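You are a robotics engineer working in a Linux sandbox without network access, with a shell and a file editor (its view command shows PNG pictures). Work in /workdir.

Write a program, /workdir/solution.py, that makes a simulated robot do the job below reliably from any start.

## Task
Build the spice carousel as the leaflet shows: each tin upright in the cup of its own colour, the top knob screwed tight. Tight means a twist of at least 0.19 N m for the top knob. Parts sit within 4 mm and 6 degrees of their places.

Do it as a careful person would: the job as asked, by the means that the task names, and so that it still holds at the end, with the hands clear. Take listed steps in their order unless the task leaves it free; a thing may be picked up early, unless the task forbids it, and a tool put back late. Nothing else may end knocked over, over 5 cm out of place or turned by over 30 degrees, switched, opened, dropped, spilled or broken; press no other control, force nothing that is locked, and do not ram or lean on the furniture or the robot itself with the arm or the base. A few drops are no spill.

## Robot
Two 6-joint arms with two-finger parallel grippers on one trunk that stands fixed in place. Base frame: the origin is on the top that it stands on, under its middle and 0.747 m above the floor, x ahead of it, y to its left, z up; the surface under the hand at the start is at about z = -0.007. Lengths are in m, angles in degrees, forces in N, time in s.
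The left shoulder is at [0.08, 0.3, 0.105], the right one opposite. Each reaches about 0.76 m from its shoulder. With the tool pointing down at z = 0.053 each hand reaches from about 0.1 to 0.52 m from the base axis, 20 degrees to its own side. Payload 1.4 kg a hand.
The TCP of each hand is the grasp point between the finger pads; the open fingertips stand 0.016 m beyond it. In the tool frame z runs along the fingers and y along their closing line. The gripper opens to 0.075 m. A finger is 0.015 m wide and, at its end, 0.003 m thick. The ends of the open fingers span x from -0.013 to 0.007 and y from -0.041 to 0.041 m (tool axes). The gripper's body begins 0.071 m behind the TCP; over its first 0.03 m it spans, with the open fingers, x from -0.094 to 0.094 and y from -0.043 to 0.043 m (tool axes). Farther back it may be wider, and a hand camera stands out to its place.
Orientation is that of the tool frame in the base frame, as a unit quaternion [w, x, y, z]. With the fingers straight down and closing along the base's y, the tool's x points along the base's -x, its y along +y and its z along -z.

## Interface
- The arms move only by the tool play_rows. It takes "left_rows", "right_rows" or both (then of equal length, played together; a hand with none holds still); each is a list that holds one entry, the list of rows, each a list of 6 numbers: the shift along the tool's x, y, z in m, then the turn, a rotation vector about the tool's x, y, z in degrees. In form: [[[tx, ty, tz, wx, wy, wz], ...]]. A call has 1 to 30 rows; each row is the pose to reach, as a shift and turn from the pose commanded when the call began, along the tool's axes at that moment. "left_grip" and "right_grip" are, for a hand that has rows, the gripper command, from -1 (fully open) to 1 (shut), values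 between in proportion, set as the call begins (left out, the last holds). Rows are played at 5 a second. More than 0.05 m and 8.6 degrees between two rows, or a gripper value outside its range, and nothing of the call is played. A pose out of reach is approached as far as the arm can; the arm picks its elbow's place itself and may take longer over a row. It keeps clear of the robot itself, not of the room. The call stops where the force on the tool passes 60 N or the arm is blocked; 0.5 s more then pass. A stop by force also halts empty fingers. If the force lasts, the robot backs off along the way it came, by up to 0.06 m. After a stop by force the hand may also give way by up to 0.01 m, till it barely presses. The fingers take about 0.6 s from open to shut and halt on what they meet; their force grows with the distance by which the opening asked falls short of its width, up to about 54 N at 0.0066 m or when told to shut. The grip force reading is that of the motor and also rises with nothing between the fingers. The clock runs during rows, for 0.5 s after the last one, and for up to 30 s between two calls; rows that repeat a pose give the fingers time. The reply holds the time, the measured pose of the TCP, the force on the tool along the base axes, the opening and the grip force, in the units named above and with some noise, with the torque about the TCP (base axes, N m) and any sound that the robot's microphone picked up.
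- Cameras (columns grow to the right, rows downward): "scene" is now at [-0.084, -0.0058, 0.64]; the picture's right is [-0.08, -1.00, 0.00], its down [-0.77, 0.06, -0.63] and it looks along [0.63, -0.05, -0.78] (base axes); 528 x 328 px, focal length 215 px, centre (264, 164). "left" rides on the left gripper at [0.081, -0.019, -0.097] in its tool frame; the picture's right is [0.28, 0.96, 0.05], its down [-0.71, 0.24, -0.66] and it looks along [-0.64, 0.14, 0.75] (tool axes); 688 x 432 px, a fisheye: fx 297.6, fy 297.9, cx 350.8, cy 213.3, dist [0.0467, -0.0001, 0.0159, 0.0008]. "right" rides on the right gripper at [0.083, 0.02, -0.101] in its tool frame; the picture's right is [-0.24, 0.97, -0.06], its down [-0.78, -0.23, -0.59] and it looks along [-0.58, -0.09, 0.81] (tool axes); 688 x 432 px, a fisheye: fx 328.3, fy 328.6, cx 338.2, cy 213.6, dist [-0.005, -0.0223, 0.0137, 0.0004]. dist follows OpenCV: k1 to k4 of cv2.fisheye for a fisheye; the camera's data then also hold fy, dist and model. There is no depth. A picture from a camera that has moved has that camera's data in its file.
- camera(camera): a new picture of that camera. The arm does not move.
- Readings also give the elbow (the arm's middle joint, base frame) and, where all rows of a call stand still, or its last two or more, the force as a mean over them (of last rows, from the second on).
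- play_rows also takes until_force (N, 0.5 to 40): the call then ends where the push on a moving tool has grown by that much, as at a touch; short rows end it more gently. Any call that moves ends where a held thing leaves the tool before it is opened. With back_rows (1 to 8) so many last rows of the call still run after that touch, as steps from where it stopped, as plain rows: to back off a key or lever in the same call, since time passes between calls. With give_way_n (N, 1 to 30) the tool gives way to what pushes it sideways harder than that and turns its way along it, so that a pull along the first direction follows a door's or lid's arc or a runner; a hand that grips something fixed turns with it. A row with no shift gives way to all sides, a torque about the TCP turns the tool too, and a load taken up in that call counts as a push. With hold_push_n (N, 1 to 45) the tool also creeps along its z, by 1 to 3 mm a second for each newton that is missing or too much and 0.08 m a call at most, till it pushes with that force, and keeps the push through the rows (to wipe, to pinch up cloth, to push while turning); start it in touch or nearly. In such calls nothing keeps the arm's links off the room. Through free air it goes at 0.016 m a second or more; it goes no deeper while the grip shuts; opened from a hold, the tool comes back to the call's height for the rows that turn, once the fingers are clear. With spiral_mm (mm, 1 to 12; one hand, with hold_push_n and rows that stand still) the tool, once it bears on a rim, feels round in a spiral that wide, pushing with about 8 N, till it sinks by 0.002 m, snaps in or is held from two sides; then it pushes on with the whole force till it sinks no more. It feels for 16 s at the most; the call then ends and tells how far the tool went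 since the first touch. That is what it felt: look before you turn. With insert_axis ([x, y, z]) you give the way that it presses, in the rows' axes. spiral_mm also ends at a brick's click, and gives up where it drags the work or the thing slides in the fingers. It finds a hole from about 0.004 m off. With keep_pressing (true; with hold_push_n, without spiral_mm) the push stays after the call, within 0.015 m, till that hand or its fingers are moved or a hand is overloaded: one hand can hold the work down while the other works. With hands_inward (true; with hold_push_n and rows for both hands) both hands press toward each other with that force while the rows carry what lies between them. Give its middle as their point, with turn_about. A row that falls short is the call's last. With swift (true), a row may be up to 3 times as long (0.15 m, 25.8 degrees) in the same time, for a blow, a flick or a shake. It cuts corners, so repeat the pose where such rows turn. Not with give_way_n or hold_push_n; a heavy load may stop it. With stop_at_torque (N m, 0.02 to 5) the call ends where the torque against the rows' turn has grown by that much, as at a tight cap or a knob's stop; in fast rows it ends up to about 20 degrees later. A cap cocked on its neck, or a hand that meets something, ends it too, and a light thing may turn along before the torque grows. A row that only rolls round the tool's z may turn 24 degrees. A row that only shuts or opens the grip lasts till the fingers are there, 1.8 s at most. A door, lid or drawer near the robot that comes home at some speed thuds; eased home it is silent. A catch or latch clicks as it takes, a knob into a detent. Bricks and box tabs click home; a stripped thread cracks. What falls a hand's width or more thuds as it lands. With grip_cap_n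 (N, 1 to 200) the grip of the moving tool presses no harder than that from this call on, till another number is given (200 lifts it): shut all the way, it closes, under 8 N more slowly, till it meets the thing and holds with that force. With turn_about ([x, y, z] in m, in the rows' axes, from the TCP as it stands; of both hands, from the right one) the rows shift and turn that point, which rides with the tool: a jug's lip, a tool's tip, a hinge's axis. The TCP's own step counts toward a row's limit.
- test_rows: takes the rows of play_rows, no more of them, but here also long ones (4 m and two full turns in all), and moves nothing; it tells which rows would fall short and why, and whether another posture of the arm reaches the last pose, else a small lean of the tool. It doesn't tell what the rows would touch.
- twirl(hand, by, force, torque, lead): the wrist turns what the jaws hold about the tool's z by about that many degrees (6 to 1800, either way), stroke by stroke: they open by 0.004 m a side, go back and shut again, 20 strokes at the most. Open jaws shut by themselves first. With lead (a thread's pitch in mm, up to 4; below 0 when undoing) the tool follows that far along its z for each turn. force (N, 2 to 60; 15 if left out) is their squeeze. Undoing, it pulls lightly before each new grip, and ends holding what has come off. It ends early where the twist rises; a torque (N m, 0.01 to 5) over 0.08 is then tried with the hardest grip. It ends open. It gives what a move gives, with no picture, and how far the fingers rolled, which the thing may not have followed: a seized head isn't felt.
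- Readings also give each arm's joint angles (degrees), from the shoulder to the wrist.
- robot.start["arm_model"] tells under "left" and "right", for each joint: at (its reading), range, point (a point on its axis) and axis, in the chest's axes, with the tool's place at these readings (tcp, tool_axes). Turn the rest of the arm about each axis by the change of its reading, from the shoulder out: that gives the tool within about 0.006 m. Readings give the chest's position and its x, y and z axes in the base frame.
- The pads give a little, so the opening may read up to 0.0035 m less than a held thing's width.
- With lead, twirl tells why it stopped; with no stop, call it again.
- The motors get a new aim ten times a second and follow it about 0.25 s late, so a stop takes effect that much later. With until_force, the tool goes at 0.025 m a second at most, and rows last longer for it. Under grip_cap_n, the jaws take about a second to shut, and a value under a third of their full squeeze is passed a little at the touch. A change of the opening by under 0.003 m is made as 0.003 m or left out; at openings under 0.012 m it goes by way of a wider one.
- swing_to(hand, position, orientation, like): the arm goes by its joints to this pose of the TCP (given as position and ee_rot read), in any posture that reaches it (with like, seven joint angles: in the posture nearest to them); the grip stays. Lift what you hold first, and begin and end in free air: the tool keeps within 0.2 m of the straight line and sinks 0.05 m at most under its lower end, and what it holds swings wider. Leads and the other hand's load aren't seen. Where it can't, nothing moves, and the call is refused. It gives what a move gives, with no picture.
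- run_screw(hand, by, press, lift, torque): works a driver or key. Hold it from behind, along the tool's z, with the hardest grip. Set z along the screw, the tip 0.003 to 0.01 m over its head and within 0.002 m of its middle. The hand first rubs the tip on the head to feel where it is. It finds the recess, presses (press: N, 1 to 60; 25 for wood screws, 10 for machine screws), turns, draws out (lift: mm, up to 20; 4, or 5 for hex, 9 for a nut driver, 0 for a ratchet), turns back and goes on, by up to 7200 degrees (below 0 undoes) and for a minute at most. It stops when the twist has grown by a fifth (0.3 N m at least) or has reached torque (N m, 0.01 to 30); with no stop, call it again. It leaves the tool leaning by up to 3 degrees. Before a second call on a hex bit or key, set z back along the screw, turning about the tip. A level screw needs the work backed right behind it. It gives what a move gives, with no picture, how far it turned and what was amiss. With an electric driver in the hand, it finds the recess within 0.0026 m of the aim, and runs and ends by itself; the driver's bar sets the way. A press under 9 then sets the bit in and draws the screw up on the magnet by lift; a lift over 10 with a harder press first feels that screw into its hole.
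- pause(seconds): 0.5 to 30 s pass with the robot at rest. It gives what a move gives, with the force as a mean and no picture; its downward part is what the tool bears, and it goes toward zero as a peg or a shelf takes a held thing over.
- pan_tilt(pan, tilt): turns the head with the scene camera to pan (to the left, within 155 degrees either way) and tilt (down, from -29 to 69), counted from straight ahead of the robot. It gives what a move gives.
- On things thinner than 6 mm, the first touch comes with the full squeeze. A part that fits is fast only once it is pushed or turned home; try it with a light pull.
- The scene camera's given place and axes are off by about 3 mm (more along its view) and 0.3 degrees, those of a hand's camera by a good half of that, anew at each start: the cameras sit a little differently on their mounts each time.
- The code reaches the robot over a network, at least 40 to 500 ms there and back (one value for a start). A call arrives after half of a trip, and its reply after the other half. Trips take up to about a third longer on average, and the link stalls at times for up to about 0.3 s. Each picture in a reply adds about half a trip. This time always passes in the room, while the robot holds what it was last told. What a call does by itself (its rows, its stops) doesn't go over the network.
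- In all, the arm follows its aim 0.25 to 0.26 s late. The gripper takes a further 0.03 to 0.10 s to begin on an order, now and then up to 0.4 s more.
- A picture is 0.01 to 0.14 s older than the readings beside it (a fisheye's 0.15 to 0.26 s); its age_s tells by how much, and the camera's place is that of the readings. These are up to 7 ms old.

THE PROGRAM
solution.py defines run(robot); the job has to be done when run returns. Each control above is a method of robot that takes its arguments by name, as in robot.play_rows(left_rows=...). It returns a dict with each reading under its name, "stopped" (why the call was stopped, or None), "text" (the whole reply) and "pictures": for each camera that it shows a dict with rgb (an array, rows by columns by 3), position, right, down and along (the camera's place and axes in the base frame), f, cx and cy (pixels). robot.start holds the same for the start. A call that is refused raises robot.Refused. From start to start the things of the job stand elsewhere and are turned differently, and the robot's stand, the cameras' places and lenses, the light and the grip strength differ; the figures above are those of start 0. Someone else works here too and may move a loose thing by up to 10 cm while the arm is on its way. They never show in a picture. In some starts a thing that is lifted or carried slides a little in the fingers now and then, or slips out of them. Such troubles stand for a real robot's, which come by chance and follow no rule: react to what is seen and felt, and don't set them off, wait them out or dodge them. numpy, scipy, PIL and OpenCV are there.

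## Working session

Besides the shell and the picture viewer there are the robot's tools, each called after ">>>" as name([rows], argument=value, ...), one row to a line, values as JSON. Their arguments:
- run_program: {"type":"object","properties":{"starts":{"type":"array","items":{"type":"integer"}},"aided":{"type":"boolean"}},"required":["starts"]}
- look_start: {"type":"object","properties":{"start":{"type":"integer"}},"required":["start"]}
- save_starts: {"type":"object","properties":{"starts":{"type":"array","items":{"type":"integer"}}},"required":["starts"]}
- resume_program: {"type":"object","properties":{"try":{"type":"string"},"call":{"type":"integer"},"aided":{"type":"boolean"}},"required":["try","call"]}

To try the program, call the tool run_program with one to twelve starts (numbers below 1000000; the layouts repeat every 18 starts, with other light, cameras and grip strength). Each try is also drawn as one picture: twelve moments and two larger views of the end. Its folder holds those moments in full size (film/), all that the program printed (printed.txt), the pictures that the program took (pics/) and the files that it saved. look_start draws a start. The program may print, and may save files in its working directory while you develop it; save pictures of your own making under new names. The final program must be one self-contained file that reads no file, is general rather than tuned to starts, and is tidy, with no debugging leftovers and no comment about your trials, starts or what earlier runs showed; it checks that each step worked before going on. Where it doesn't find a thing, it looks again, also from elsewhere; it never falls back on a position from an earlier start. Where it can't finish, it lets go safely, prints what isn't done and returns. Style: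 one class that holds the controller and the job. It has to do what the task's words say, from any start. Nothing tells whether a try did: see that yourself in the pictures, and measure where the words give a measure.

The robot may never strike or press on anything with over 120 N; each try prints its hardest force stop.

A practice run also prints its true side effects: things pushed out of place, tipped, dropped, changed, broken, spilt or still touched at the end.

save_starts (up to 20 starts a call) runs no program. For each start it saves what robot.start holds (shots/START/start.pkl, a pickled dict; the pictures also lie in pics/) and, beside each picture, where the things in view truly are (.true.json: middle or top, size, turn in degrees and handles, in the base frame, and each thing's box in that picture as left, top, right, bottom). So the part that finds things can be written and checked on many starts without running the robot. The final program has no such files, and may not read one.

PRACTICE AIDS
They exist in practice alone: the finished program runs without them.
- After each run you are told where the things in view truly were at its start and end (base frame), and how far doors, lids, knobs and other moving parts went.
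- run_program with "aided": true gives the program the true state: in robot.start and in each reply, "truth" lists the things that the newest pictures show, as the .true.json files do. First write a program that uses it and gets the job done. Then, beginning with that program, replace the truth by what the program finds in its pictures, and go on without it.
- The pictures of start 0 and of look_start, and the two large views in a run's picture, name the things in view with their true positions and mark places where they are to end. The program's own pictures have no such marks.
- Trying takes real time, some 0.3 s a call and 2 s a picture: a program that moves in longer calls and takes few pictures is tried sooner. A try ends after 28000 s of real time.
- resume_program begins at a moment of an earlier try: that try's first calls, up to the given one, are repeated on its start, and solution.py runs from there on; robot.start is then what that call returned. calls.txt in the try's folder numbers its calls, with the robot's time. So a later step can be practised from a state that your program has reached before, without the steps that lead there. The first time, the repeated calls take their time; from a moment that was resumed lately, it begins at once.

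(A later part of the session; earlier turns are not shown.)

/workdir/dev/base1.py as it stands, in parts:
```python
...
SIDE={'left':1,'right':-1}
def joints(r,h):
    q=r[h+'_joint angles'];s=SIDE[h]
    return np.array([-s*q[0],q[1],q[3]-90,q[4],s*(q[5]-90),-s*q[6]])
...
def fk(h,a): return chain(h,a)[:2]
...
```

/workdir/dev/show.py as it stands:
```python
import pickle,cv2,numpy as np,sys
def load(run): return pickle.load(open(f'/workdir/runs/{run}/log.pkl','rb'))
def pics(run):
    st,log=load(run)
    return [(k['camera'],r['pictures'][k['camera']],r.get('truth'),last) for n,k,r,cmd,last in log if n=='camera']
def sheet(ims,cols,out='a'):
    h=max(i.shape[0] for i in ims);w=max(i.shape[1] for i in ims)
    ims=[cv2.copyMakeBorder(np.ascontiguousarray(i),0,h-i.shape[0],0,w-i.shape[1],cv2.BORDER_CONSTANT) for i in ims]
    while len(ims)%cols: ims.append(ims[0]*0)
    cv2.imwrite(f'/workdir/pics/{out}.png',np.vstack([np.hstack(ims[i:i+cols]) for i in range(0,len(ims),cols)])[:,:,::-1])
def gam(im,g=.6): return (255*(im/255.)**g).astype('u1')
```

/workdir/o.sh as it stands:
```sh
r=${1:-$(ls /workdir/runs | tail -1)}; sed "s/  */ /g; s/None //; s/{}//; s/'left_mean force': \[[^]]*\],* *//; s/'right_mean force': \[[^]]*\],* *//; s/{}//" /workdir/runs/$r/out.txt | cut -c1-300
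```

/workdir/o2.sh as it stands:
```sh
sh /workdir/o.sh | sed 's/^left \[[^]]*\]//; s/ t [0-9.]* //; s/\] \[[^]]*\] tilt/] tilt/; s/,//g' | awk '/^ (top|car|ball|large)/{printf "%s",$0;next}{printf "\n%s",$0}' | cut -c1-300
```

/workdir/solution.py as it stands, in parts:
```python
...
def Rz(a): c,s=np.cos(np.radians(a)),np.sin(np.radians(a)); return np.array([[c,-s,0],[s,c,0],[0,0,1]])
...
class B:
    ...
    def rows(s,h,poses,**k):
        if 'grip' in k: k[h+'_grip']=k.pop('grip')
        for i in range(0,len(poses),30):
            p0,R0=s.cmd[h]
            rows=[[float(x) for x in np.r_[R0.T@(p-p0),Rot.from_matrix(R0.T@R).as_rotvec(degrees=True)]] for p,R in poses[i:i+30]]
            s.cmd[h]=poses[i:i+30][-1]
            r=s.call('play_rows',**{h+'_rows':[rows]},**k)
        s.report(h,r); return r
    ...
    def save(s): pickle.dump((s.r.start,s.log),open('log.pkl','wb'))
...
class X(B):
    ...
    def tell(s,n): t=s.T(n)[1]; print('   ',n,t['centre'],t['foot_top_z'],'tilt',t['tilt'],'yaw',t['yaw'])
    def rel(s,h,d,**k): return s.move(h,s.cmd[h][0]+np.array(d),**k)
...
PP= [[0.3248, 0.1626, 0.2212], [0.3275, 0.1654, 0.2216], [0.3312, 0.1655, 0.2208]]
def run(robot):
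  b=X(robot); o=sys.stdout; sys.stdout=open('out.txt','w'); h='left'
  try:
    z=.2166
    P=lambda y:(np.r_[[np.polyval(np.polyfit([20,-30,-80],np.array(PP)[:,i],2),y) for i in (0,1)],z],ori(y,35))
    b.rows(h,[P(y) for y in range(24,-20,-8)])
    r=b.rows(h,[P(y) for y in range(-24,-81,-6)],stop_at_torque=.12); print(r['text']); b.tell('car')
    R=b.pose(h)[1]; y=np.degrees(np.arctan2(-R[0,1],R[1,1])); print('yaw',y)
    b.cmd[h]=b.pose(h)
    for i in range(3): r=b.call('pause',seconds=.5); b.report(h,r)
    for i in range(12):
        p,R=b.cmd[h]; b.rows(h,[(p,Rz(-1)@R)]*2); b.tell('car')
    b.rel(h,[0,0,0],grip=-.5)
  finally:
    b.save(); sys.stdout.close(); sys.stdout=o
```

```bash
cd /workdir && sh o2.sh | sed 's/car \[[^]]*\] tilt 0//' | tail -52 | cut -c1-250
```

```text
 err [ 1.8 -0.7 0.4] [ 0.1 -0.2 1.2] F [1.3 -0.7 1.0] T [-0.26 0.14 0.11] w 0.0346 55.3
 err [-1.6 -1. 0.4] [-0.1 -0.3 47.2] stopped in row 3 (left hand): the torque grew by the amount asked; the commanded pose is now the measured one F [-1.8 0.8 1.6] T [-0.01 0.04 -0.17] w 0.0346 54.7{'stopped in row 3 (left hand)': 'the torque grew by
time: 277.2
left_position: [0.3294 0.1645 0.217]
left_ee_rot: [0.292 0.254 0.919 -0.079]
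left_ft_force: [-1.8 0.8 1.6]
left_torque: [-0.01 0.04 -0.17]
left_gripper_width: 0.0346
left_gripper_force: 54.7
left_joint angles: [25.9 -13.4 0.0 99.4 58.8 87.3 -4.2]
left_elbow: [0.023 0.318 0.3618]
right_position: [0.2998 -0.4492 0.2494]
right_ee_rot: [0.328 0.247 0.907 -0.09]
right_ft_force: [-0.3 0.4 0.1]
right_torque: [0.02 -0.03 0.01]
right_gripper_width: 0.075
right_gripper_force: 0.0
right_joint angles: [-32.4 -19.0 0.0 97.5 61.6 88.8 -1.5]
right_elbow: [0.0041 -0.2652 0.355]
left joints allow a turn about the tool's z of: [120.0 -130.0]
chest position: [-0.0 0.0001 0.1049]
chest axes: [[1.0 0.0 0.0] [0.0 1.0 0.0] [0.0 0.0 1.0]]
head pan tilt: [13.1 61.9]
stopped in row 3 (left hand): the torque grew by the amount asked; the commanded pose is now the measured one  yaw -75.0
yaw -30.84331810359938
 err [ 0. -0.1 0. ] [ 0. -0. -0.1] F [-0.5 -0.3 0.8] T [0.01 0.04 -0.02] w 0.0346 55.5
 err [ 0. -0.1 0. ] [0. 0. 0.] F [-0.5 0.2 0.9] T [-0.01 0.05 -0.03] w 0.0346 55.4
 err [ 0. -0.1 0. ] [-0. 0. 0.1] F [-0.5 0.6 1.6] T [-0.01 0.0 0.0] w 0.0346 55.3
 err [0.1 0.2 0. ] [-0.1 -0.1 1.1] F [-0.6 -0.1 0.8] T [-0.01 0.02 0.04] w 0.0346 55.3  yaw -75.0
 err [0.3 0.4 0. ] [-0.3 0. 1.7] F [-0.1 -1.6 0.5] T [0.08 -0.06 0.16] w 0.0346 55.3  yaw -75.0
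 err [0.3 0.4 0. ] [-0.3 -0. 1.8] F [0.2 -1.1 0.2] T [0.06 0.01 0.14] w 0.0346 54.7  yaw -75.0
 err [ 0.3 0.4 -0.1] [-0.3 0. 2.1] F [-1.3 -0.2 0.6] T [0.05 0.02 0.14] w 0.0346 55.1  yaw -75.0
 err [ 0.4 0.3 -0.1] [-0.3 0.1 2. ] F [-1.0 1.0 0.6] T [-0.03 -0.03 0.2] w 0.0346 54.9  yaw -75.0
 err [0.5 0.4 0. ] [-0.4 -0. 2. ] F [0.3 -1.4 0.4] T [-0.03 0.01 0.11] w 0.0346 54.8  yaw -75.0
 err [0.4 0.3 0. ] [-0.4 0.1 2. ] F [0.2 -1.3 0.2] T [-0.01 0.04 0.13] w 0.0346 55.2  yaw -75.0
 err [0.4 0.2 0. ] [-0.3 0.1 2.8] F [-0.6 -0.1 -0.4] T [-0.03 -0.04 0.25] w 0.0346 54.9  yaw -75.0
 err [ 0.2 0.9 -0.2] [-0.5 0.2 2.8] F [-2.1 -1.5 0.8] T [0.13 -0.1 0.47] w 0.0346 54.4  yaw -76.0
 err [ 0. 0.4 -0.2] [-0.5 0.3 3.5] F [-1.5 0.2 0.4] T [-0.05 -0.01 0.37] w 0.0346 55.1  yaw -76.0
 err [ 0.2 1.4 -0.2] [-0.4 0.5 3.2] F [1.0 -2.5 1.4] T [0.1 -0.08 0.47] w 0.0346 54.9  yaw -77.0
 err [ 0.2 1.5 -0.2] [-0.3 0.5 3.4] F [-0.8 -1.3 0.8] T [0.01 -0.05 0.4] w 0.0346 54.7  yaw -78.0
 err [0.1 0.9 0.1] [-0. 0.1 1.5] F [-0.7 0.7 -1.1] T [-0.03 -0.01 0.04] w 0.0565 0.0
```

```bash
cd /workdir && tail -3 runs/012_start20/calls.txt && python - <<'E'
s=open('solution.py').read()
i=s.index('def run(robot):')
s=s[:i]+'''def run(robot):
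  b=X(robot); o=sys.stdout; sys.stdout=open('out.txt','w'); h='left'
  try:
    b.rel(h,[0,0,0],grip=1)
    for d in [1.5]*9+[-1.5]*12:
        p,R=b.cmd[h]; b.rows(h,[(p,Rz(d)@R)]*2); b.tell('car')
    b.rel(h,[0,0,0],grip=-.5)
  finally:
    b.save(); sys.stdout.close(); sys.stdout=o
'''
open('solution.py','w').write(s)
E
```

```text
151 293.1 s play_rows
152 294.2 s play_rows
153 295.4 s play_rows
```

>>> resume_program(try="012_start20", call=153, aided=true)

```text
start 20: the program ran to its end; ended at 322 s after 23 calls; force stops 0; side effects: the hand isn't clear of wj spice knob; picture: runs/013_start20/film.png
truly, at the start (base frame, m): carousel base middle [0.326, 0.165, 0.096], turned -75.0 degrees; paprika tin middle [0.389, -0.085, 0.02], turned 47.0 degrees; turmeric tin middle [0.396, 0.051, 0.02], turned 82.0 degrees; oregano tin middle [0.313, 0.002, 0.02], turned 18.0 degrees; cinnamon tin middle [0.306, -0.358, 0.02], turned -129.0 degrees; poppy tin middle [0.222, -0.049, 0.02], turned -39.0 degrees; garlic tin middle [0.555, -0.15, 0.02], turned 161.0 degrees; large turntable middle [0.303, 0.607, 0.011], turned -172.0 degrees; cumin tin middle [0.111, 0.01, 0.02], turned -36.0 degrees; sumac tin middle [0.25, -0.117, 0.02], turned 59.0 degrees; pepper tin middle [0.11, -0.151, 0.02], turned 19.0 degrees; ginger tin middle [0.474, -0.262, 0.02], turned -118.0 degrees; small turntable middle [0.405, 0.362, 0.021], turned -77.0 degrees; spacer column middle [0.457, -0.192, 0.021], turned -61.0 degrees; brass collar middle [0.464, -0.07, -0.001], turned -91.0 degrees; top knob middle [0.356, -0.169, 0.01], turned -63.0 degrees
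truly, at the end (base frame, m): carousel base middle [0.324, 0.168, 0.096], turned -80.0 degrees; ball race middle [0.139, 0.358, -0.001], turned 84.0 degrees; paprika tin middle [0.389, -0.085, 0.02], turned 47.0 degrees; turmeric tin middle [0.396, 0.051, 0.02], turned 82.0 degrees; oregano tin middle [0.313, 0.002, 0.02], turned 18.0 degrees; cinnamon tin middle [0.306, -0.358, 0.02], turned -129.0 degrees; poppy tin middle [0.222, -0.049, 0.02], turned -39.0 degrees; garlic tin middle [0.555, -0.15, 0.02], turned 161.0 degrees; large turntable middle [0.303, 0.607, 0.011], turned -172.0 degrees; cumin tin middle [0.111, 0.01, 0.02], turned -36.0 degrees; sumac tin middle [0.25, -0.117, 0.02], turned 59.0 degrees; pepper tin middle [0.11, -0.151, 0.02], turned 19.0 degrees; ginger tin middle [0.474, -0.262, 0.02], turned -118.0 degrees; small turntable middle [0.405, 0.362, 0.021], turned -77.0 degrees; spacer column middle [0.457, -0.192, 0.021], turned -61.0 degrees; brass collar middle [0.464, -0.07, -0.001], turned -91.0 degrees
```

```bash
cd /workdir && sh o2.sh | sed 's/car \[[^]]*\] tilt 0//' | tail -52 | cut -c1-250
```

```text
 err [ 0.2 0. -0.1] [-0. -0. -0.4] F [0.2 0.4 1.4] T [-0.06 0.01 0.04] w 0.0344 55.3
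 err [ 0. -0.3 -0.1] [ 0.1 -0. -1.6] F [-0.5 0.9 2.3] T [-0.1 0.08 -0.23] w 0.0344 54.9  yaw -78.0
 err [ 0.1 -0.2 -0.1] [ 0.2 0.1 -1.6] F [-0.7 1.1 2.3] T [-0.04 -0.03 -0.16] w 0.0344 55.0  yaw -78.0
 err [-0.1 -0.3 -0.1] [ 0.3 0.1 -1.6] F [0.4 0.2 1.3] T [0.0 0.08 -0.14] w 0.0344 54.3  yaw -78.0
 err [-0.2 -0.2 0. ] [ 0. -0. -1.7] F [0.3 0.7 2.2] T [0.02 0.01 -0.14] w 0.0344 55.4  yaw -78.0
 err [-0.2 -0.2 0. ] [ 0.1 0.1 -1.7] F [0.4 1.5 1.0] T [-0.01 0.02 -0.14] w 0.0344 55.3  yaw -78.0
 err [-0.3 -0.1 -0.1] [ 0.2 0.1 -1.4] F [0.2 1.9 3.0] T [-0.05 0.02 -0.15] w 0.0344 55.1  yaw -78.0
 err [-0.2 0.2 0. ] [-0. -0. -1.6] F [0.4 -0.8 1.6] T [-0.01 0.04 -0.16] w 0.0346 55.0  yaw -78.0
 err [-0.4 -0.1 0. ] [ 0. -0.2 -1.5] F [-1.8 1.7 2.0] T [0.02 0.04 -0.07] w 0.0346 55.0  yaw -78.0
 err [-0.5 -0.1 0. ] [ 0.1 -0.1 -1.6] F [-0.3 1.6 2.8] T [0.0 0.02 -0.06] w 0.0346 55.1  yaw -78.0
 err [-0.3 0.2 0. ] [ 0. -0.1 -0.2] F [-0.1 0.2 1.6] T [-0.03 -0.01 0.1] w 0.0346 54.9  yaw -78.0
 err [ 0.3 0.5 -0.2] [0. 0. 0.6] F [-1.9 0.0 0.0] T [0.0 -0.05 0.12] w 0.0346 54.9  yaw -78.0
 err [ 0.3 0.5 -0.2] [-0.1 -0.1 0.7] F [-0.4 -0.8 -0.5] T [-0.01 -0.03 0.19] w 0.0346 55.2  yaw -78.0
 err [ 0.3 0.4 -0.2] [-0.2 -0.2 1. ] F [1.7 -1.0 -0.4] T [-0.09 0.04 0.12] w 0.0346 54.9  yaw -78.0
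 err [ 0.3 0.4 -0.2] [-0.2 -0.2 0.8] F [0.6 -0.5 -0.2] T [-0.08 0.07 0.16] w 0.0346 55.3  yaw -78.0
 err [ 0.3 0.1 -0.3] [-0.2 -0.2 1.1] F [-0.4 0.4 0.3] T [-0.08 0.07 0.14] w 0.0346 55.0  yaw -78.0
 err [ 0.3 0. -0.3] [-0.2 -0.2 1.1] F [0.3 0.7 -0.1] T [-0.08 0.03 0.16] w 0.0346 55.1  yaw -78.0
 err [ 0.5 0.2 -0.3] [-0.2 -0.2 1. ] F [0.4 -0.2 -0.5] T [-0.11 0.04 0.1] w 0.0346 54.4  yaw -78.0
 err [ 0.8 0.3 -0.3] [0.1 0.1 0.7] F [0.1 -0.1 0.7] T [0.02 -0.01 0.19] w 0.0344 55.2  yaw -78.0
 err [ 0.7 0.6 -0.3] [-0.2 0.1 1.4] F [-1.5 -0.6 -0.3] T [0.1 -0.11 0.32] w 0.0344 54.8  yaw -78.0
 err [ 0.6 0.9 -0.4] [-0. 0.3 1.9] F [-0.9 -0.4 -0.1] T [0.09 -0.11 0.39] w 0.0344 54.5  yaw -79.0
 err [ 0.3 1. -0.3] [-0.1 0.3 2.1] F [-0.6 -1.1 -0.6] T [0.03 -0.01 0.41] w 0.0344 55.3  yaw -80.0
 err [ 0.5 0.4 -0.6] [ 0.1 -0.2 0.2] F [-0.2 0.3 1.0] T [0.03 0.01 0.02] w 0.0564 0.1
```

```bash
cd /workdir
cd dev && python -c "
from show import *
P=pics('006_start37')
print([(i,p[0]) for i,p in enumerate(P)])
import cv2
ims=[cv2.resize(gam(p[1]['rgb'],.7),(458,288),interpolation=cv2.INTER_AREA) for p in P[:16]]
sheet(ims,4)
"; cat pose2.py
```

```text
[(0, 'right'), (1, 'right'), (2, 'right'), (3, 'right'), (4, 'left'), (5, 'left'), (6, 'left'), (7, 'left'), (8, 'left'), (9, 'left'), (10, 'right'), (11, 'left'), (12, 'right'), (13, 'left'), (14, 'right'), (15, 'left'), (16, 'left'), (17, 'left'), (18, 'left'), (19, 'left'), (20, 'right'), (21, 'left'), (22, 'right'), (23, 'left'), (24, 'right'), (25, 'left')]
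from vis0 import *
import io,contextlib
src=open('pose1.py').read().split('for run,res')[0];exec(src)
for h in SIDE:
  D=[]
  for ri,(run,res) in enumerate(out.items()):
    st,log=load(run);prev={};cur=joints(st,h)
    for n,k,r,cmd,last in log:
        if n=='play_rows' and h+'_rows' in k: a=joints(r,h);prev[r['time']]=np.sign(a-cur);cur=a
    for cam,last,p0,R0,x,J,c,vis,L in res:
        if cam!=h or abs(x[6]-.0216)>.0008: continue
        v=View(c);s=.218/.208
        def setp(x): v.p=p0+x[:3];v.R=Rot.from_rotvec(x[3:6]).as_matrix()@R0
        setp(x);cp=v.p.copy();x=np.r_[x,np.zeros(21)]
        def mod(x):
            LL=L+np.c_[x[8:28].reshape(10,2),np.full(10,x[28])]
            O=[outline(cp,l,x[6]*s,l[2]-x[7]*s,l[2]) for l in LL[vis]];return np.vstack([o[0] for o in O]),np.vstack([o[1] for o in O])
        u,n,g=edges(v,*mod(x),2)
        def f(x): setp(x);return ((v.proj(mod(x)[0])-u)*n).sum(1)
        r=f(x);J=np.array([(f(x+1e-7*e)-r)/1e-7 for e in np.eye(29)]).T;w=(g>8)/np.sqrt(1+(r/.5)**2)*(abs(J).max(1)<1e5)
        cc=cols(h,last,p0);a=np.radians(joints(last,h));off=cc['off']
        cc['lash']=[o*sg for o,sg in zip(off,prev[last['time']])]
        cc['gain']=[o*q for o,q in zip(off,a)]
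        cc['sin2']=[o*np.sin(2*q) for o,q in zip(off,a)]+[o*np.cos(2*q) for o,q in zip(off,a)]
        cc['sin1']=[o*np.sin(q) for o,q in zip(off,a)]+[o*np.cos(q) for o,q in zip(off,a)]
        cc['cam2']=[o*(ri-.5) for o in cc['cam']]
        D.append((cc,J*w[:,None],(J@(x-np.r_[np.zeros(6),.02165,.0203,np.zeros(21)])-r)*w,np.array(last[h+'_position'])-p0))
  def fit(keys,show=False):
    Bs=[np.array(sum((c[k] for k in keys),[])).T for c,*_ in D];m=Bs[0].shape[1];N=len(D)
    best=None
    for sp in (.03,.06,.12,.25,.5,1,2):
      A=np.vstack([np.c_[J[:,:6]@B,J[:,6:]*.0002,np.kron(np.eye(N)[i],J[:,:6]@np.c_[np.array(c['base']).T,np.array(c['wrot']).T*.3]*sp/2)] for i,((c,J,b,_),B) in enumerate(zip(D,Bs))])/.6;b=np.hstack([d[2] for d in D])/.6
      H=A.T@A+np.eye(A.shape[1])/4;x=np.linalg.solve(H,A.T@b)
      ev=((A@x-b)**2).sum()+x@x/4+np.linalg.slogdet(H*4)[1]
      if best is None or ev<best[0]: best=(ev,sp,x)
    print(h,keys,round(best[0]),'resid mm',best[1],best[2][:m].round(1) if show else '')
    return best[0]
  keys=['off','cam','cam2'];fit(keys)
  for it in range(3):
    with contextlib.redirect_stdout(io.StringIO()):
        e={k:round(fit(keys+[k])) for k in D[0][0] if k not in keys}
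    print(e);keys.append(min(e,key=e.get));fit(keys,True)
```

View /workdir/pics/a.png

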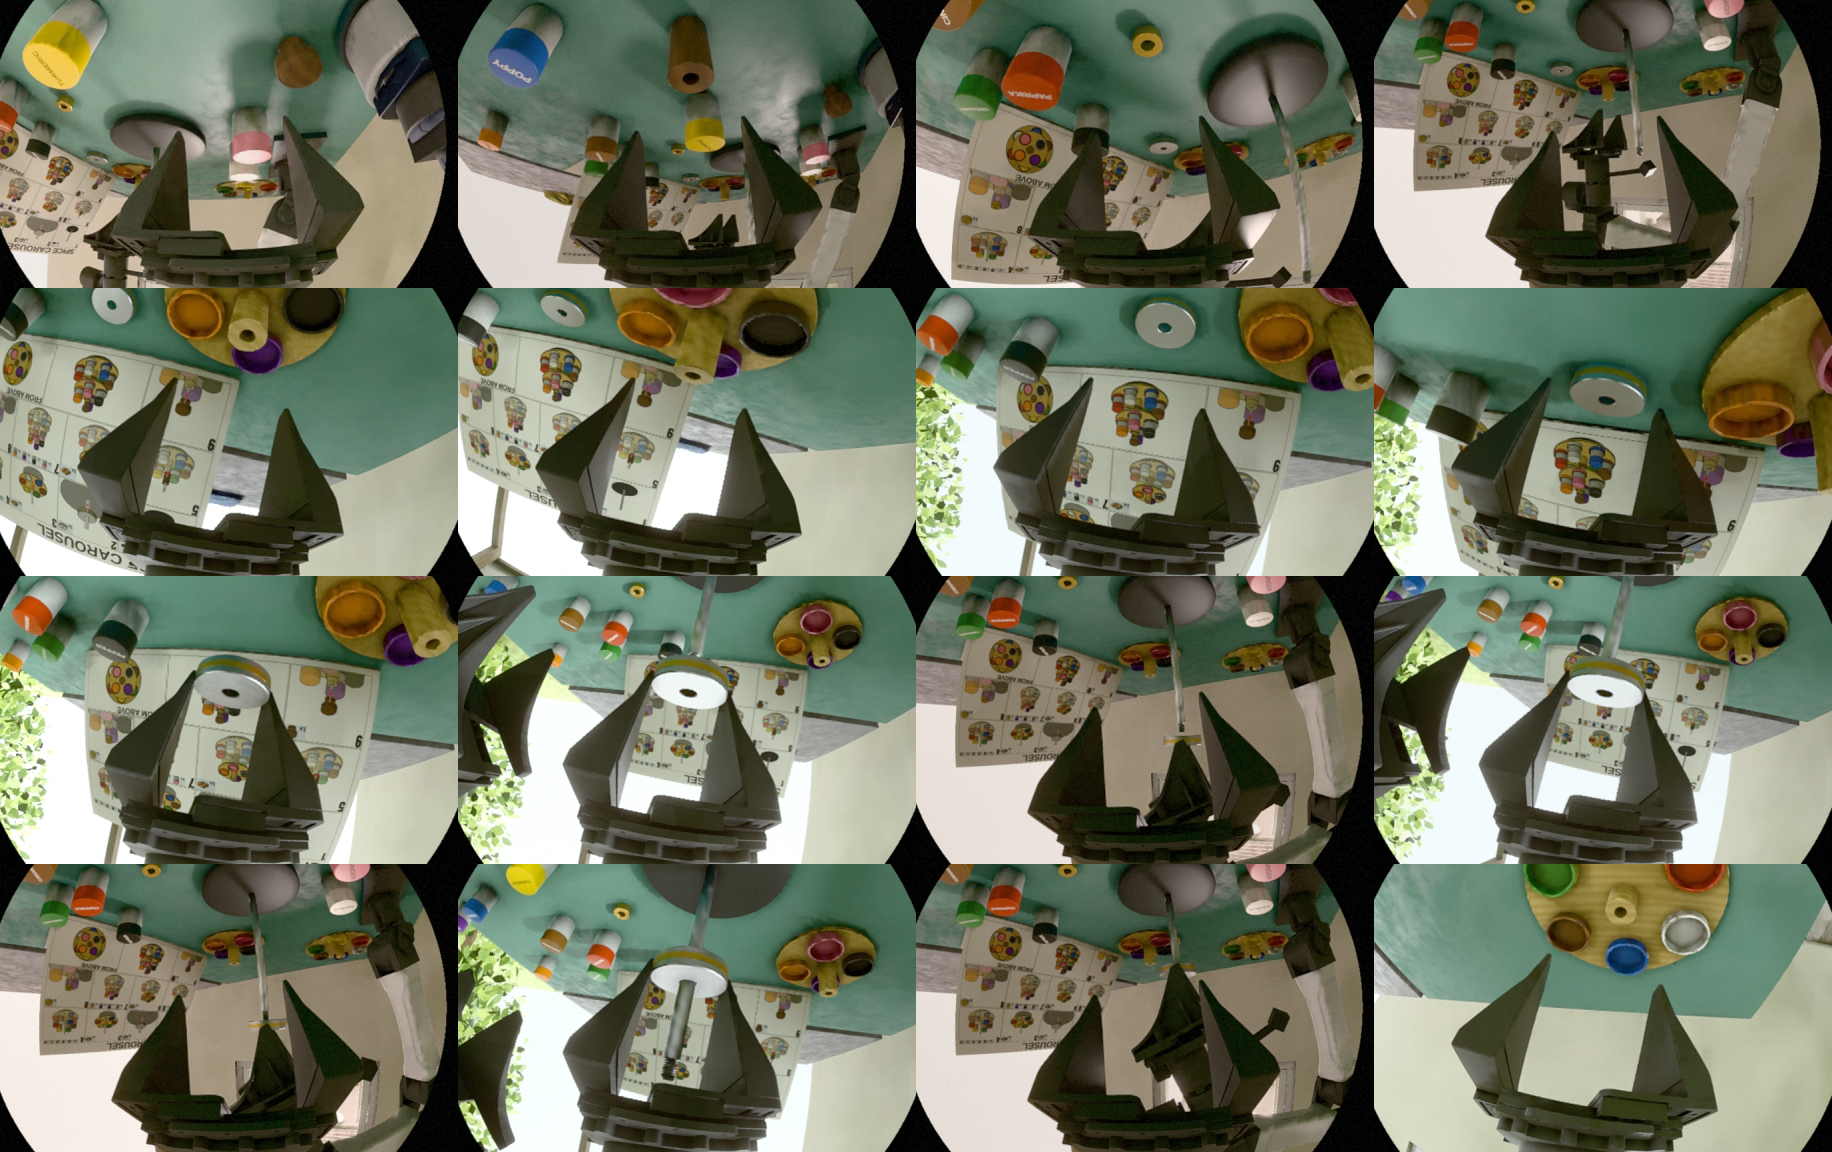

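```bash
cd /workdir/dev && python -c "
from show import *
import pickle
P=pics('006_start37')
import cv2
ims=[cv2.resize(gam(p[1]['rgb'],.7),(528,328),interpolation=cv2.INTER_AREA) for p in [P[i] for i in (17,19,21)]]
ims+=[cv2.resize(gam(p[1]['rgb'],.7),(528,328),interpolation=cv2.INTER_AREA) for p in pics('007_start20')[:3]]
ims+=[gam(pickle.load(open(f'../shots/{s}/start.pkl','rb'))['pictures']['scene']['rgb'],.8) for s in (0,3,5,8,13,16)]
sheet(ims,3)
"; sed -n 1,40p pose1.py
```

```text
from vis0 import *
np.set_printoptions(suppress=True,linewidth=200)
out=pickle.load(open('poses.pkl','rb'))
def skew(v): return np.array([[0,-v[2],v[1]],[v[2],0,-v[0]],[-v[1],v[0],0]])
def cols(h,last,pc):
    p=np.array(last[h+'_position']);R=qR(last[h+'_ee_rot']);a=ik(h,p,R);_,_,P,A=chain(h,a)
    rot=lambda ax,pt:np.r_[np.cross(ax,pc-pt),ax];tr=lambda ax:np.r_[ax,0,0,0]
    coms=[((P[1]+P[2])/2,1.47,1),((P[2]+P[3])/2,.98,2),((P[3]+P[4])/2,.47,3),(P[4]+.03*R[:,2],.4,4),(P[4]+.09*R[:,2],.7,5)]
    tau=[sum(m*np.cross(c-P[j],[0,0,-9.81])@A[j] for c,m,k in coms if k>=j) for j in range(6)]
    I=np.eye(3);d=np.pi/180
    return dict(off=[rot(A[j],P[j])*d for j in range(6)],flex=[rot(A[j],P[j])*tau[j]*d for j in (1,2,3,4)],
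      cam=[tr(R[:,i])*.001 for i in range(3)]+[rot(R[:,i],pc)*d for i in range(3)],
      base=[tr(I[i])*.001 for i in range(3)],tilt=[rot(I[i],P[0])*d for i in range(2)],
      link=[tr((P[j+1]-P[j])/np.linalg.norm(P[j+1]-P[j]))*.001 for j in(1,2,3)],
      wrot=[rot(I[i],p)*d for i in range(3)],
      twist=[rot((P[j+1]-P[j])/np.linalg.norm(P[j+1]-P[j]),P[j])*d for j in (1,2,3)]+[rot(np.cross(A[j],(P[j+1]-P[j])/np.linalg.norm(P[j+1]-P[j])),P[j+1])*d for j in (1,2)])
for run,res in out.items():
  for h in SIDE:
    D=[]
    for cam,last,p0,R0,x,J,c,vis,L in res:
        if cam!=h or abs(x[6]-.0216)>.0008: continue
        b=J@(x-np.r_[np.zeros(6),.02165,.0203]);J=J[:,:6];C=np.linalg.inv(J.T@J);y=C@J.T@b
        D.append((cols(h,last,p0),y,np.linalg.cholesky(np.linalg.inv(C*1.0)).T))
    for keys in (['off','cam'],['off','cam','flex'],['off','cam','base'],['off','cam','base','tilt'],['off','cam','base','flex'],['off','cam','wrot'],['off','cam','flex','link','twist'],['off','cam','base','tilt','flex','link','twist','wrot']):
        A=np.vstack([W@np.array(sum((c[k] for k in keys),[])).T for c,y,W in D]);b=np.hstack([W@y for c,y,W in D])
        x=np.linalg.solve(A.T@A+np.eye(A.shape[1])/4**2,A.T@b)
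        print(run,h,keys,'rms',np.sqrt(((A@x-b)**2).sum()/(len(b)-A.shape[1])).round(2), x.round(1) if run=='005_start19' else '')
```

View /workdir/pics/a.png

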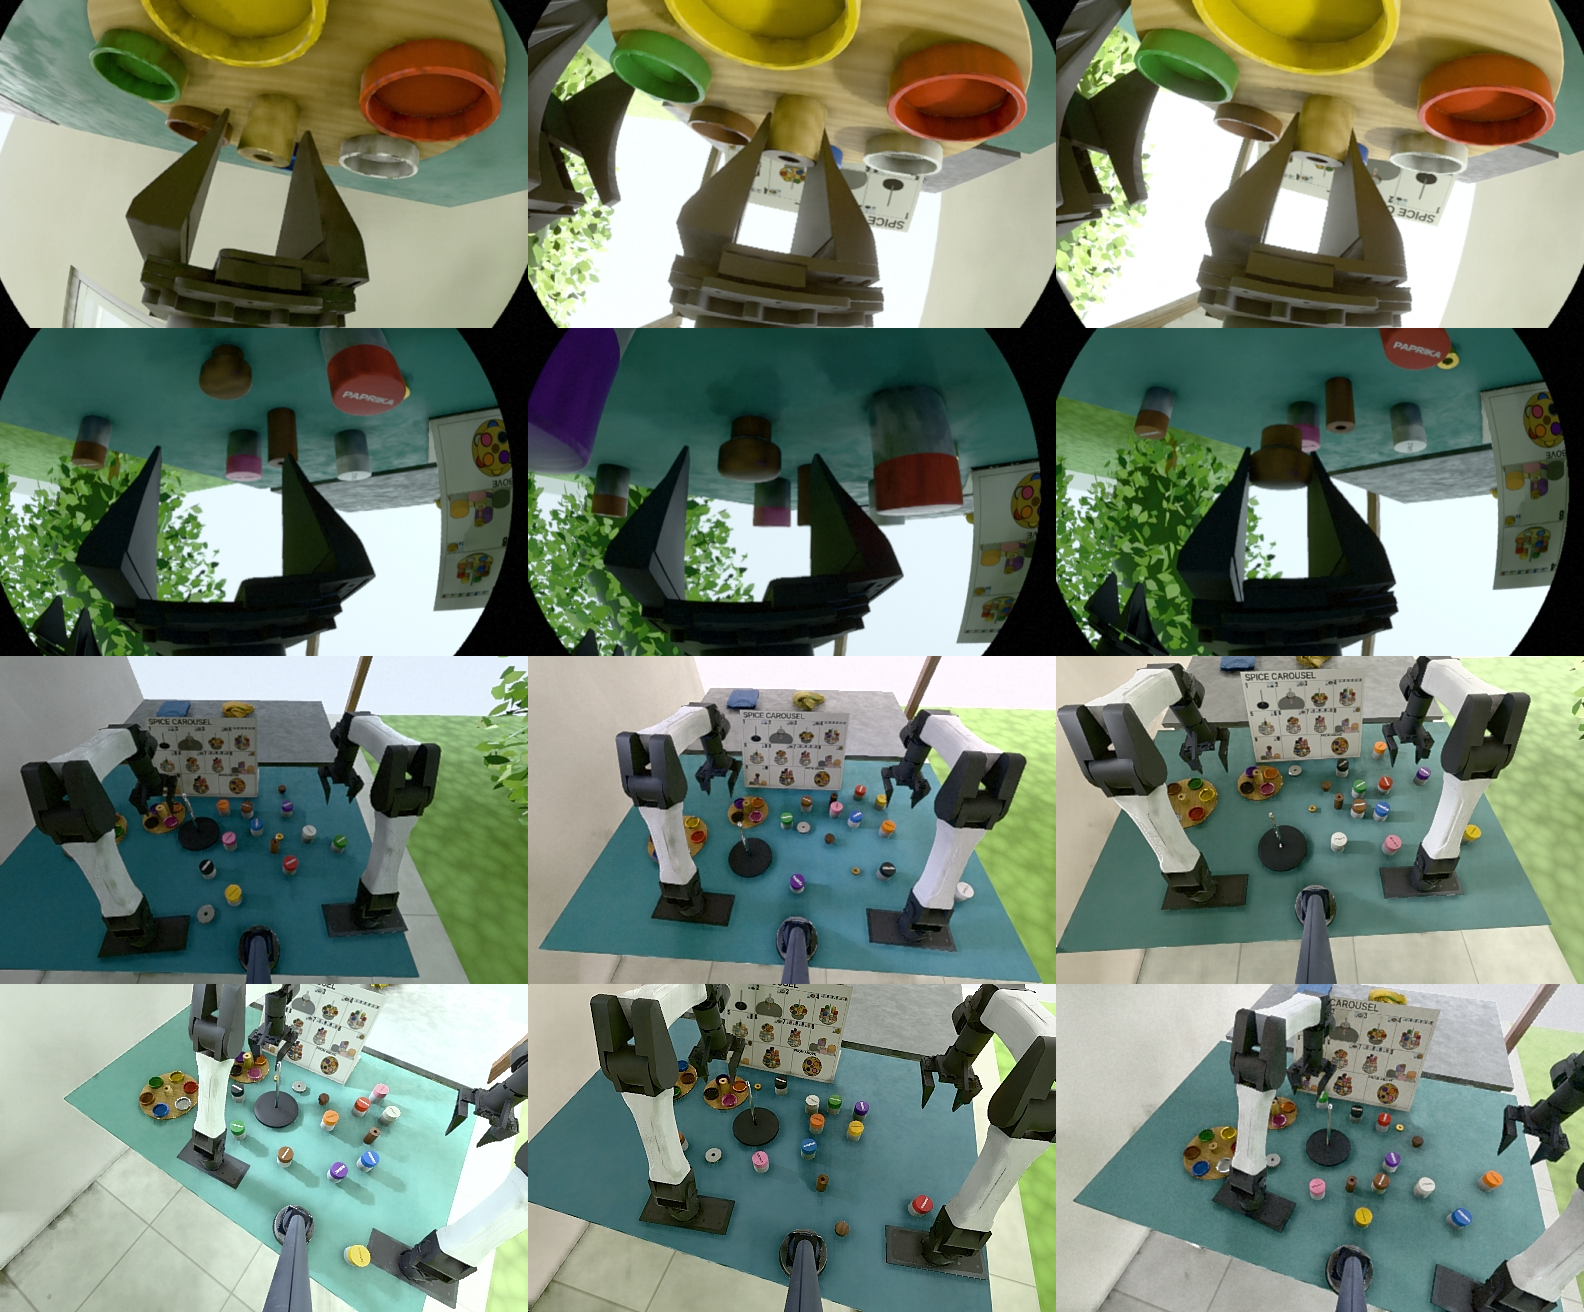

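```bash
cd /workdir/dev && timeout 300 python pose2.py | cut -c1-330; df -h /workdir | tail -1; du -sh ../runs; ls ../runs/006_start37 ../runs/006_start37/pics | head -20; python -c "
from base1 import *
E=[]
for s in range(36):
    st=pickle.load(open(f'../shots/{s}/start.pkl','rb'))
    for h in SIDE:
        p,R=fk(h,joints(st,h));E.append(np.r_[p-st[h+'_position'],st[h+'_position']])
E=np.array(E);print(abs(E[:,:3]).max(0),abs(E[:,3:]).min(0),abs(E[:,3:]).max(0))
print({k:(v if k not in('pictures','text','arm_model') else '') for k,v in st.items()})
print({k:v for k,v in st['pictures']['left'].items() if k!='rgb'})
print(st['arm_model']['left'])
"
```

```text
left ['off', 'cam', 'cam2'] 2044 resid mm 1 
{'flex': 2045, 'base': 1976, 'tilt': 1866, 'link': 2028, 'wrot': 2006, 'twist': 2044, 'lash': 2049, 'gain': 2024, 'sin2': 2045, 'sin1': 2032}
left ['off', 'cam', 'cam2', 'tilt'] 1866 resid mm 0.5 [ 0.3  0.1  1.8 -1.8 -0.4 -1.9 -0.3 -0.9 -5.8  0.1 -0.1 -0.2  2.3 -0.4 -0.5  0.2 -0.1 -0.   0.4 -1.3]
{'flex': 1810, 'base': 1824, 'link': 1825, 'wrot': 1878, 'twist': 1882, 'lash': 1831, 'gain': 1804, 'sin2': 1829, 'sin1': 1809}
left ['off', 'cam', 'cam2', 'tilt', 'gain'] 1804 resid mm 0.5 [ 0.4  0.   1.6 -0.7 -0.5 -1.8 -1.1 -0.7 -2.1  0.1 -0.  -0.2  2.3 -0.4 -0.5  0.2 -0.1 -0.   0.1 -1.6 -0.   0.2 -0.6 -0.5 -1.3 -0.1]
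{'flex': 1818, 'base': 1791, 'link': 1801, 'wrot': 1811, 'twist': 1816, 'lash': 1808, 'sin2': 1836, 'sin1': 1817}
left ['off', 'cam', 'cam2', 'tilt', 'gain', 'base'] 1791 resid mm 0.5 [ 0.6  0.2  1.   0.  -0.5 -1.5 -1.2 -0.5 -2.6  0.   0.  -0.3  2.3 -0.4 -0.4  0.2 -0.1 -0.  -0.  -1.5 -0.1 -0.  -0.7 -0.8 -1.3 -0.1 -2.2 -1.7 -2.4]
right ['off', 'cam', 'cam2'] 1072 resid mm 1 
{'flex': 1084, 'base': 1020, 'tilt': 1017, 'link': 1073, 'wrot': 1025, 'twist': 1060, 'lash': 1070, 'gain': 1059, 'sin2': 1100, 'sin1': 1068}
right ['off', 'cam', 'cam2', 'tilt'] 1017 resid mm 0.5 [ 0.4  0.4  0.4 -0.3 -0.7 -2.2  0.6 -0.7 -0.5  0.1 -0.1 -0.1 -0.3 -0.4 -0.6 -0.1 -0.2  0.2 -0.2 -0.8]
{'flex': 1032, 'base': 980, 'link': 1017, 'wrot': 1023, 'twist': 1013, 'lash': 1019, 'gain': 1020, 'sin2': 1056, 'sin1': 1031}
right ['off', 'cam', 'cam2', 'tilt', 'base'] 980 resid mm 0.5 [ 0.   0.4  0.1  0.  -0.8 -2.7  0.4 -1.2 -0.6  0.1 -0.1  0.1 -0.1 -0.2 -0.4 -0.1 -0.2  0.2 -0.1 -0.8 -0.8  3.6 -1.4]
{'flex': 992, 'link': 984, 'wrot': 984, 'twist': 992, 'lash': 980, 'gain': 998, 'sin2': 1031, 'sin1': 1008}
right ['off', 'cam', 'cam2', 'tilt', 'base', 'lash'] 980 resid mm 0.25 [-0.   0.5  0.   0.1 -0.8 -2.9  0.6 -1.  -0.9  0.1 -0.1  0.2 -0.  -0.2 -0.2 -0.  -0.2  0.2 -0.  -0.8 -0.7  3.8 -1.9 -0.1 -0.  -0.  -0.  -0.1 -0. ]
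/dev/vda        252G  1.8G   80G   3% /
209M	../runs
../runs/006_start37:
calls.txt
film
film.png
log.pkl
out.txt
pics
printed.txt
solution.py

../runs/006_start37/pics:
000_left.json
000_left.png
000_right.json
000_right.png
000_scene.json
000_scene.png
005_right.json
005_right.png
007_right.json
[0.00038599 0.0005254  0.00058029] [0.3915 0.2959 0.1044] [0.3987 0.297  0.1295]
{'stopped': None, 'text': '', 'time': 0.0, 'left_position': [0.3967, 0.2963, 0.1165], 'left_ee_rot': [-0.007, 0.001, 1.0, -0.003], 'left_ft_force': [0.1, 0.2, 0.9], 'left_torque': [0.02, 0.02, -0.05], 'left_gripper_width': 0.0751, 'left_gripper_force': 0.0, 'left_joint angles': [0.5, 25.1, 0.0, 75.9, 79.7, 89.7, 0.4], 'left_elbow': [0.192, 0.299, 0.3441], 'right_position': [0.3955, -0.2964, 0.1219], 'right_ee_rot': [-0.015, 0.0, 1.0, 0.002], 'right_ft_force': [-0.2, -0.4, -0.7], 'right_torque': [0.01, -0.02, 0.01], 'right_gripper_width': 0.0751, 'right_gripper_force': 0.1, 'right_joint angles': [0.4, 25.9, 0.0, 73.7, 82.1, 89.7, 0.5], 'right_elbow': [0.195, -0.299, 0.343], 'chest position': [0.0, -0.0001, 0.105], 'chest axes': [[1.0, 0.0, 0.0], [0.0, 1.0, 0.0], [0.0, 0.0, 1.0]], 'head pan, tilt': [15.2, 68.5], 'pictures': '', 'arm_model': ''}
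{'position': array([0.3208, 0.2851, 0.2151]), 'right': array([-0.1957,  0.9789,  0.0578]), 'down': array([0.7657, 0.1157, 0.6327]), 'along': array([ 0.6127,  0.1681, -0.7722]), 'f': 303.2, 'cx': 347.7, 'cy': 211.1, 'fy': 303.5, 'dist': array([ 0.0242, -0.0227,  0.0087,  0.0005]), 'model': 'fisheye', 'age_s': 0.157}
{'at': [0.45, 25.1, 0.0, 75.94, 79.75, 89.7, 0.4], 'range': [[-148.0, 173.0], [-88.0, 118.0], [0.0, 0.0], [2.0, 175.0], [-88.0, 88.0], [2.0, 178.0], [-118.0, 118.0]], 'point': [[0.06, 0.3, -0.0409], [0.08, 0.2998, 0.0], [0.08, 0.2998, 0.0], [0.192, 0.2989, 0.2391], [0.4439, 0.2969, 0.2511], [0.4824, 0.2967, 0.1766], [0.4424, 0.2968, 0.1418]], 'axis': [[0.0, 0.0, -1.0], [0.0079, 1.0, 0.0], [0.0, 0.0, 0.0], [0.0079, 1.0, 0.0], [0.0079, 1.0, 0.0], [0.9999, -0.0079, -0.0136], [0.0137, 0.0052, 0.9999]], 'slides': [False, False, False, False, False, False, False], 'tcp': [0.3967, 0.2962, 0.0114], 'tool_axes': [[-0.9999, 0.0009, 0.0137], [0.0008, 1.0, -0.0052], [-0.0137, -0.0052, -0.9999]]}
```

```bash
cd /workdir/dev && python -c "
from show import *
P=pics('006_start37');Q=pics('007_start20')
def crop(p,x,y,w=130,g=.6): 
    im=p[1]['rgb'];x=int(x);y=int(y);im=cv2.copyMakeBorder(im,200,200,200,200,cv2.BORDER_CONSTANT)
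    return cv2.resize(gam(im[200+y-w//2:200+y+w//2,200+x-w//2:200+x+w//2],g)[::-1,::-1],(390,390),interpolation=cv2.INTER_CUBIC)
ims=[crop(Q[1],288,158,g=.45),crop(Q[1],505,160,200),crop(P[13],335,245),crop(P[13],345,140,160),crop(P[2],520,130,200),crop(P[1],348,90),crop(P[2],345,62,60),crop(P[17],500,130,330)]
sheet(ims,4)
"
```

```text
(no output)
```

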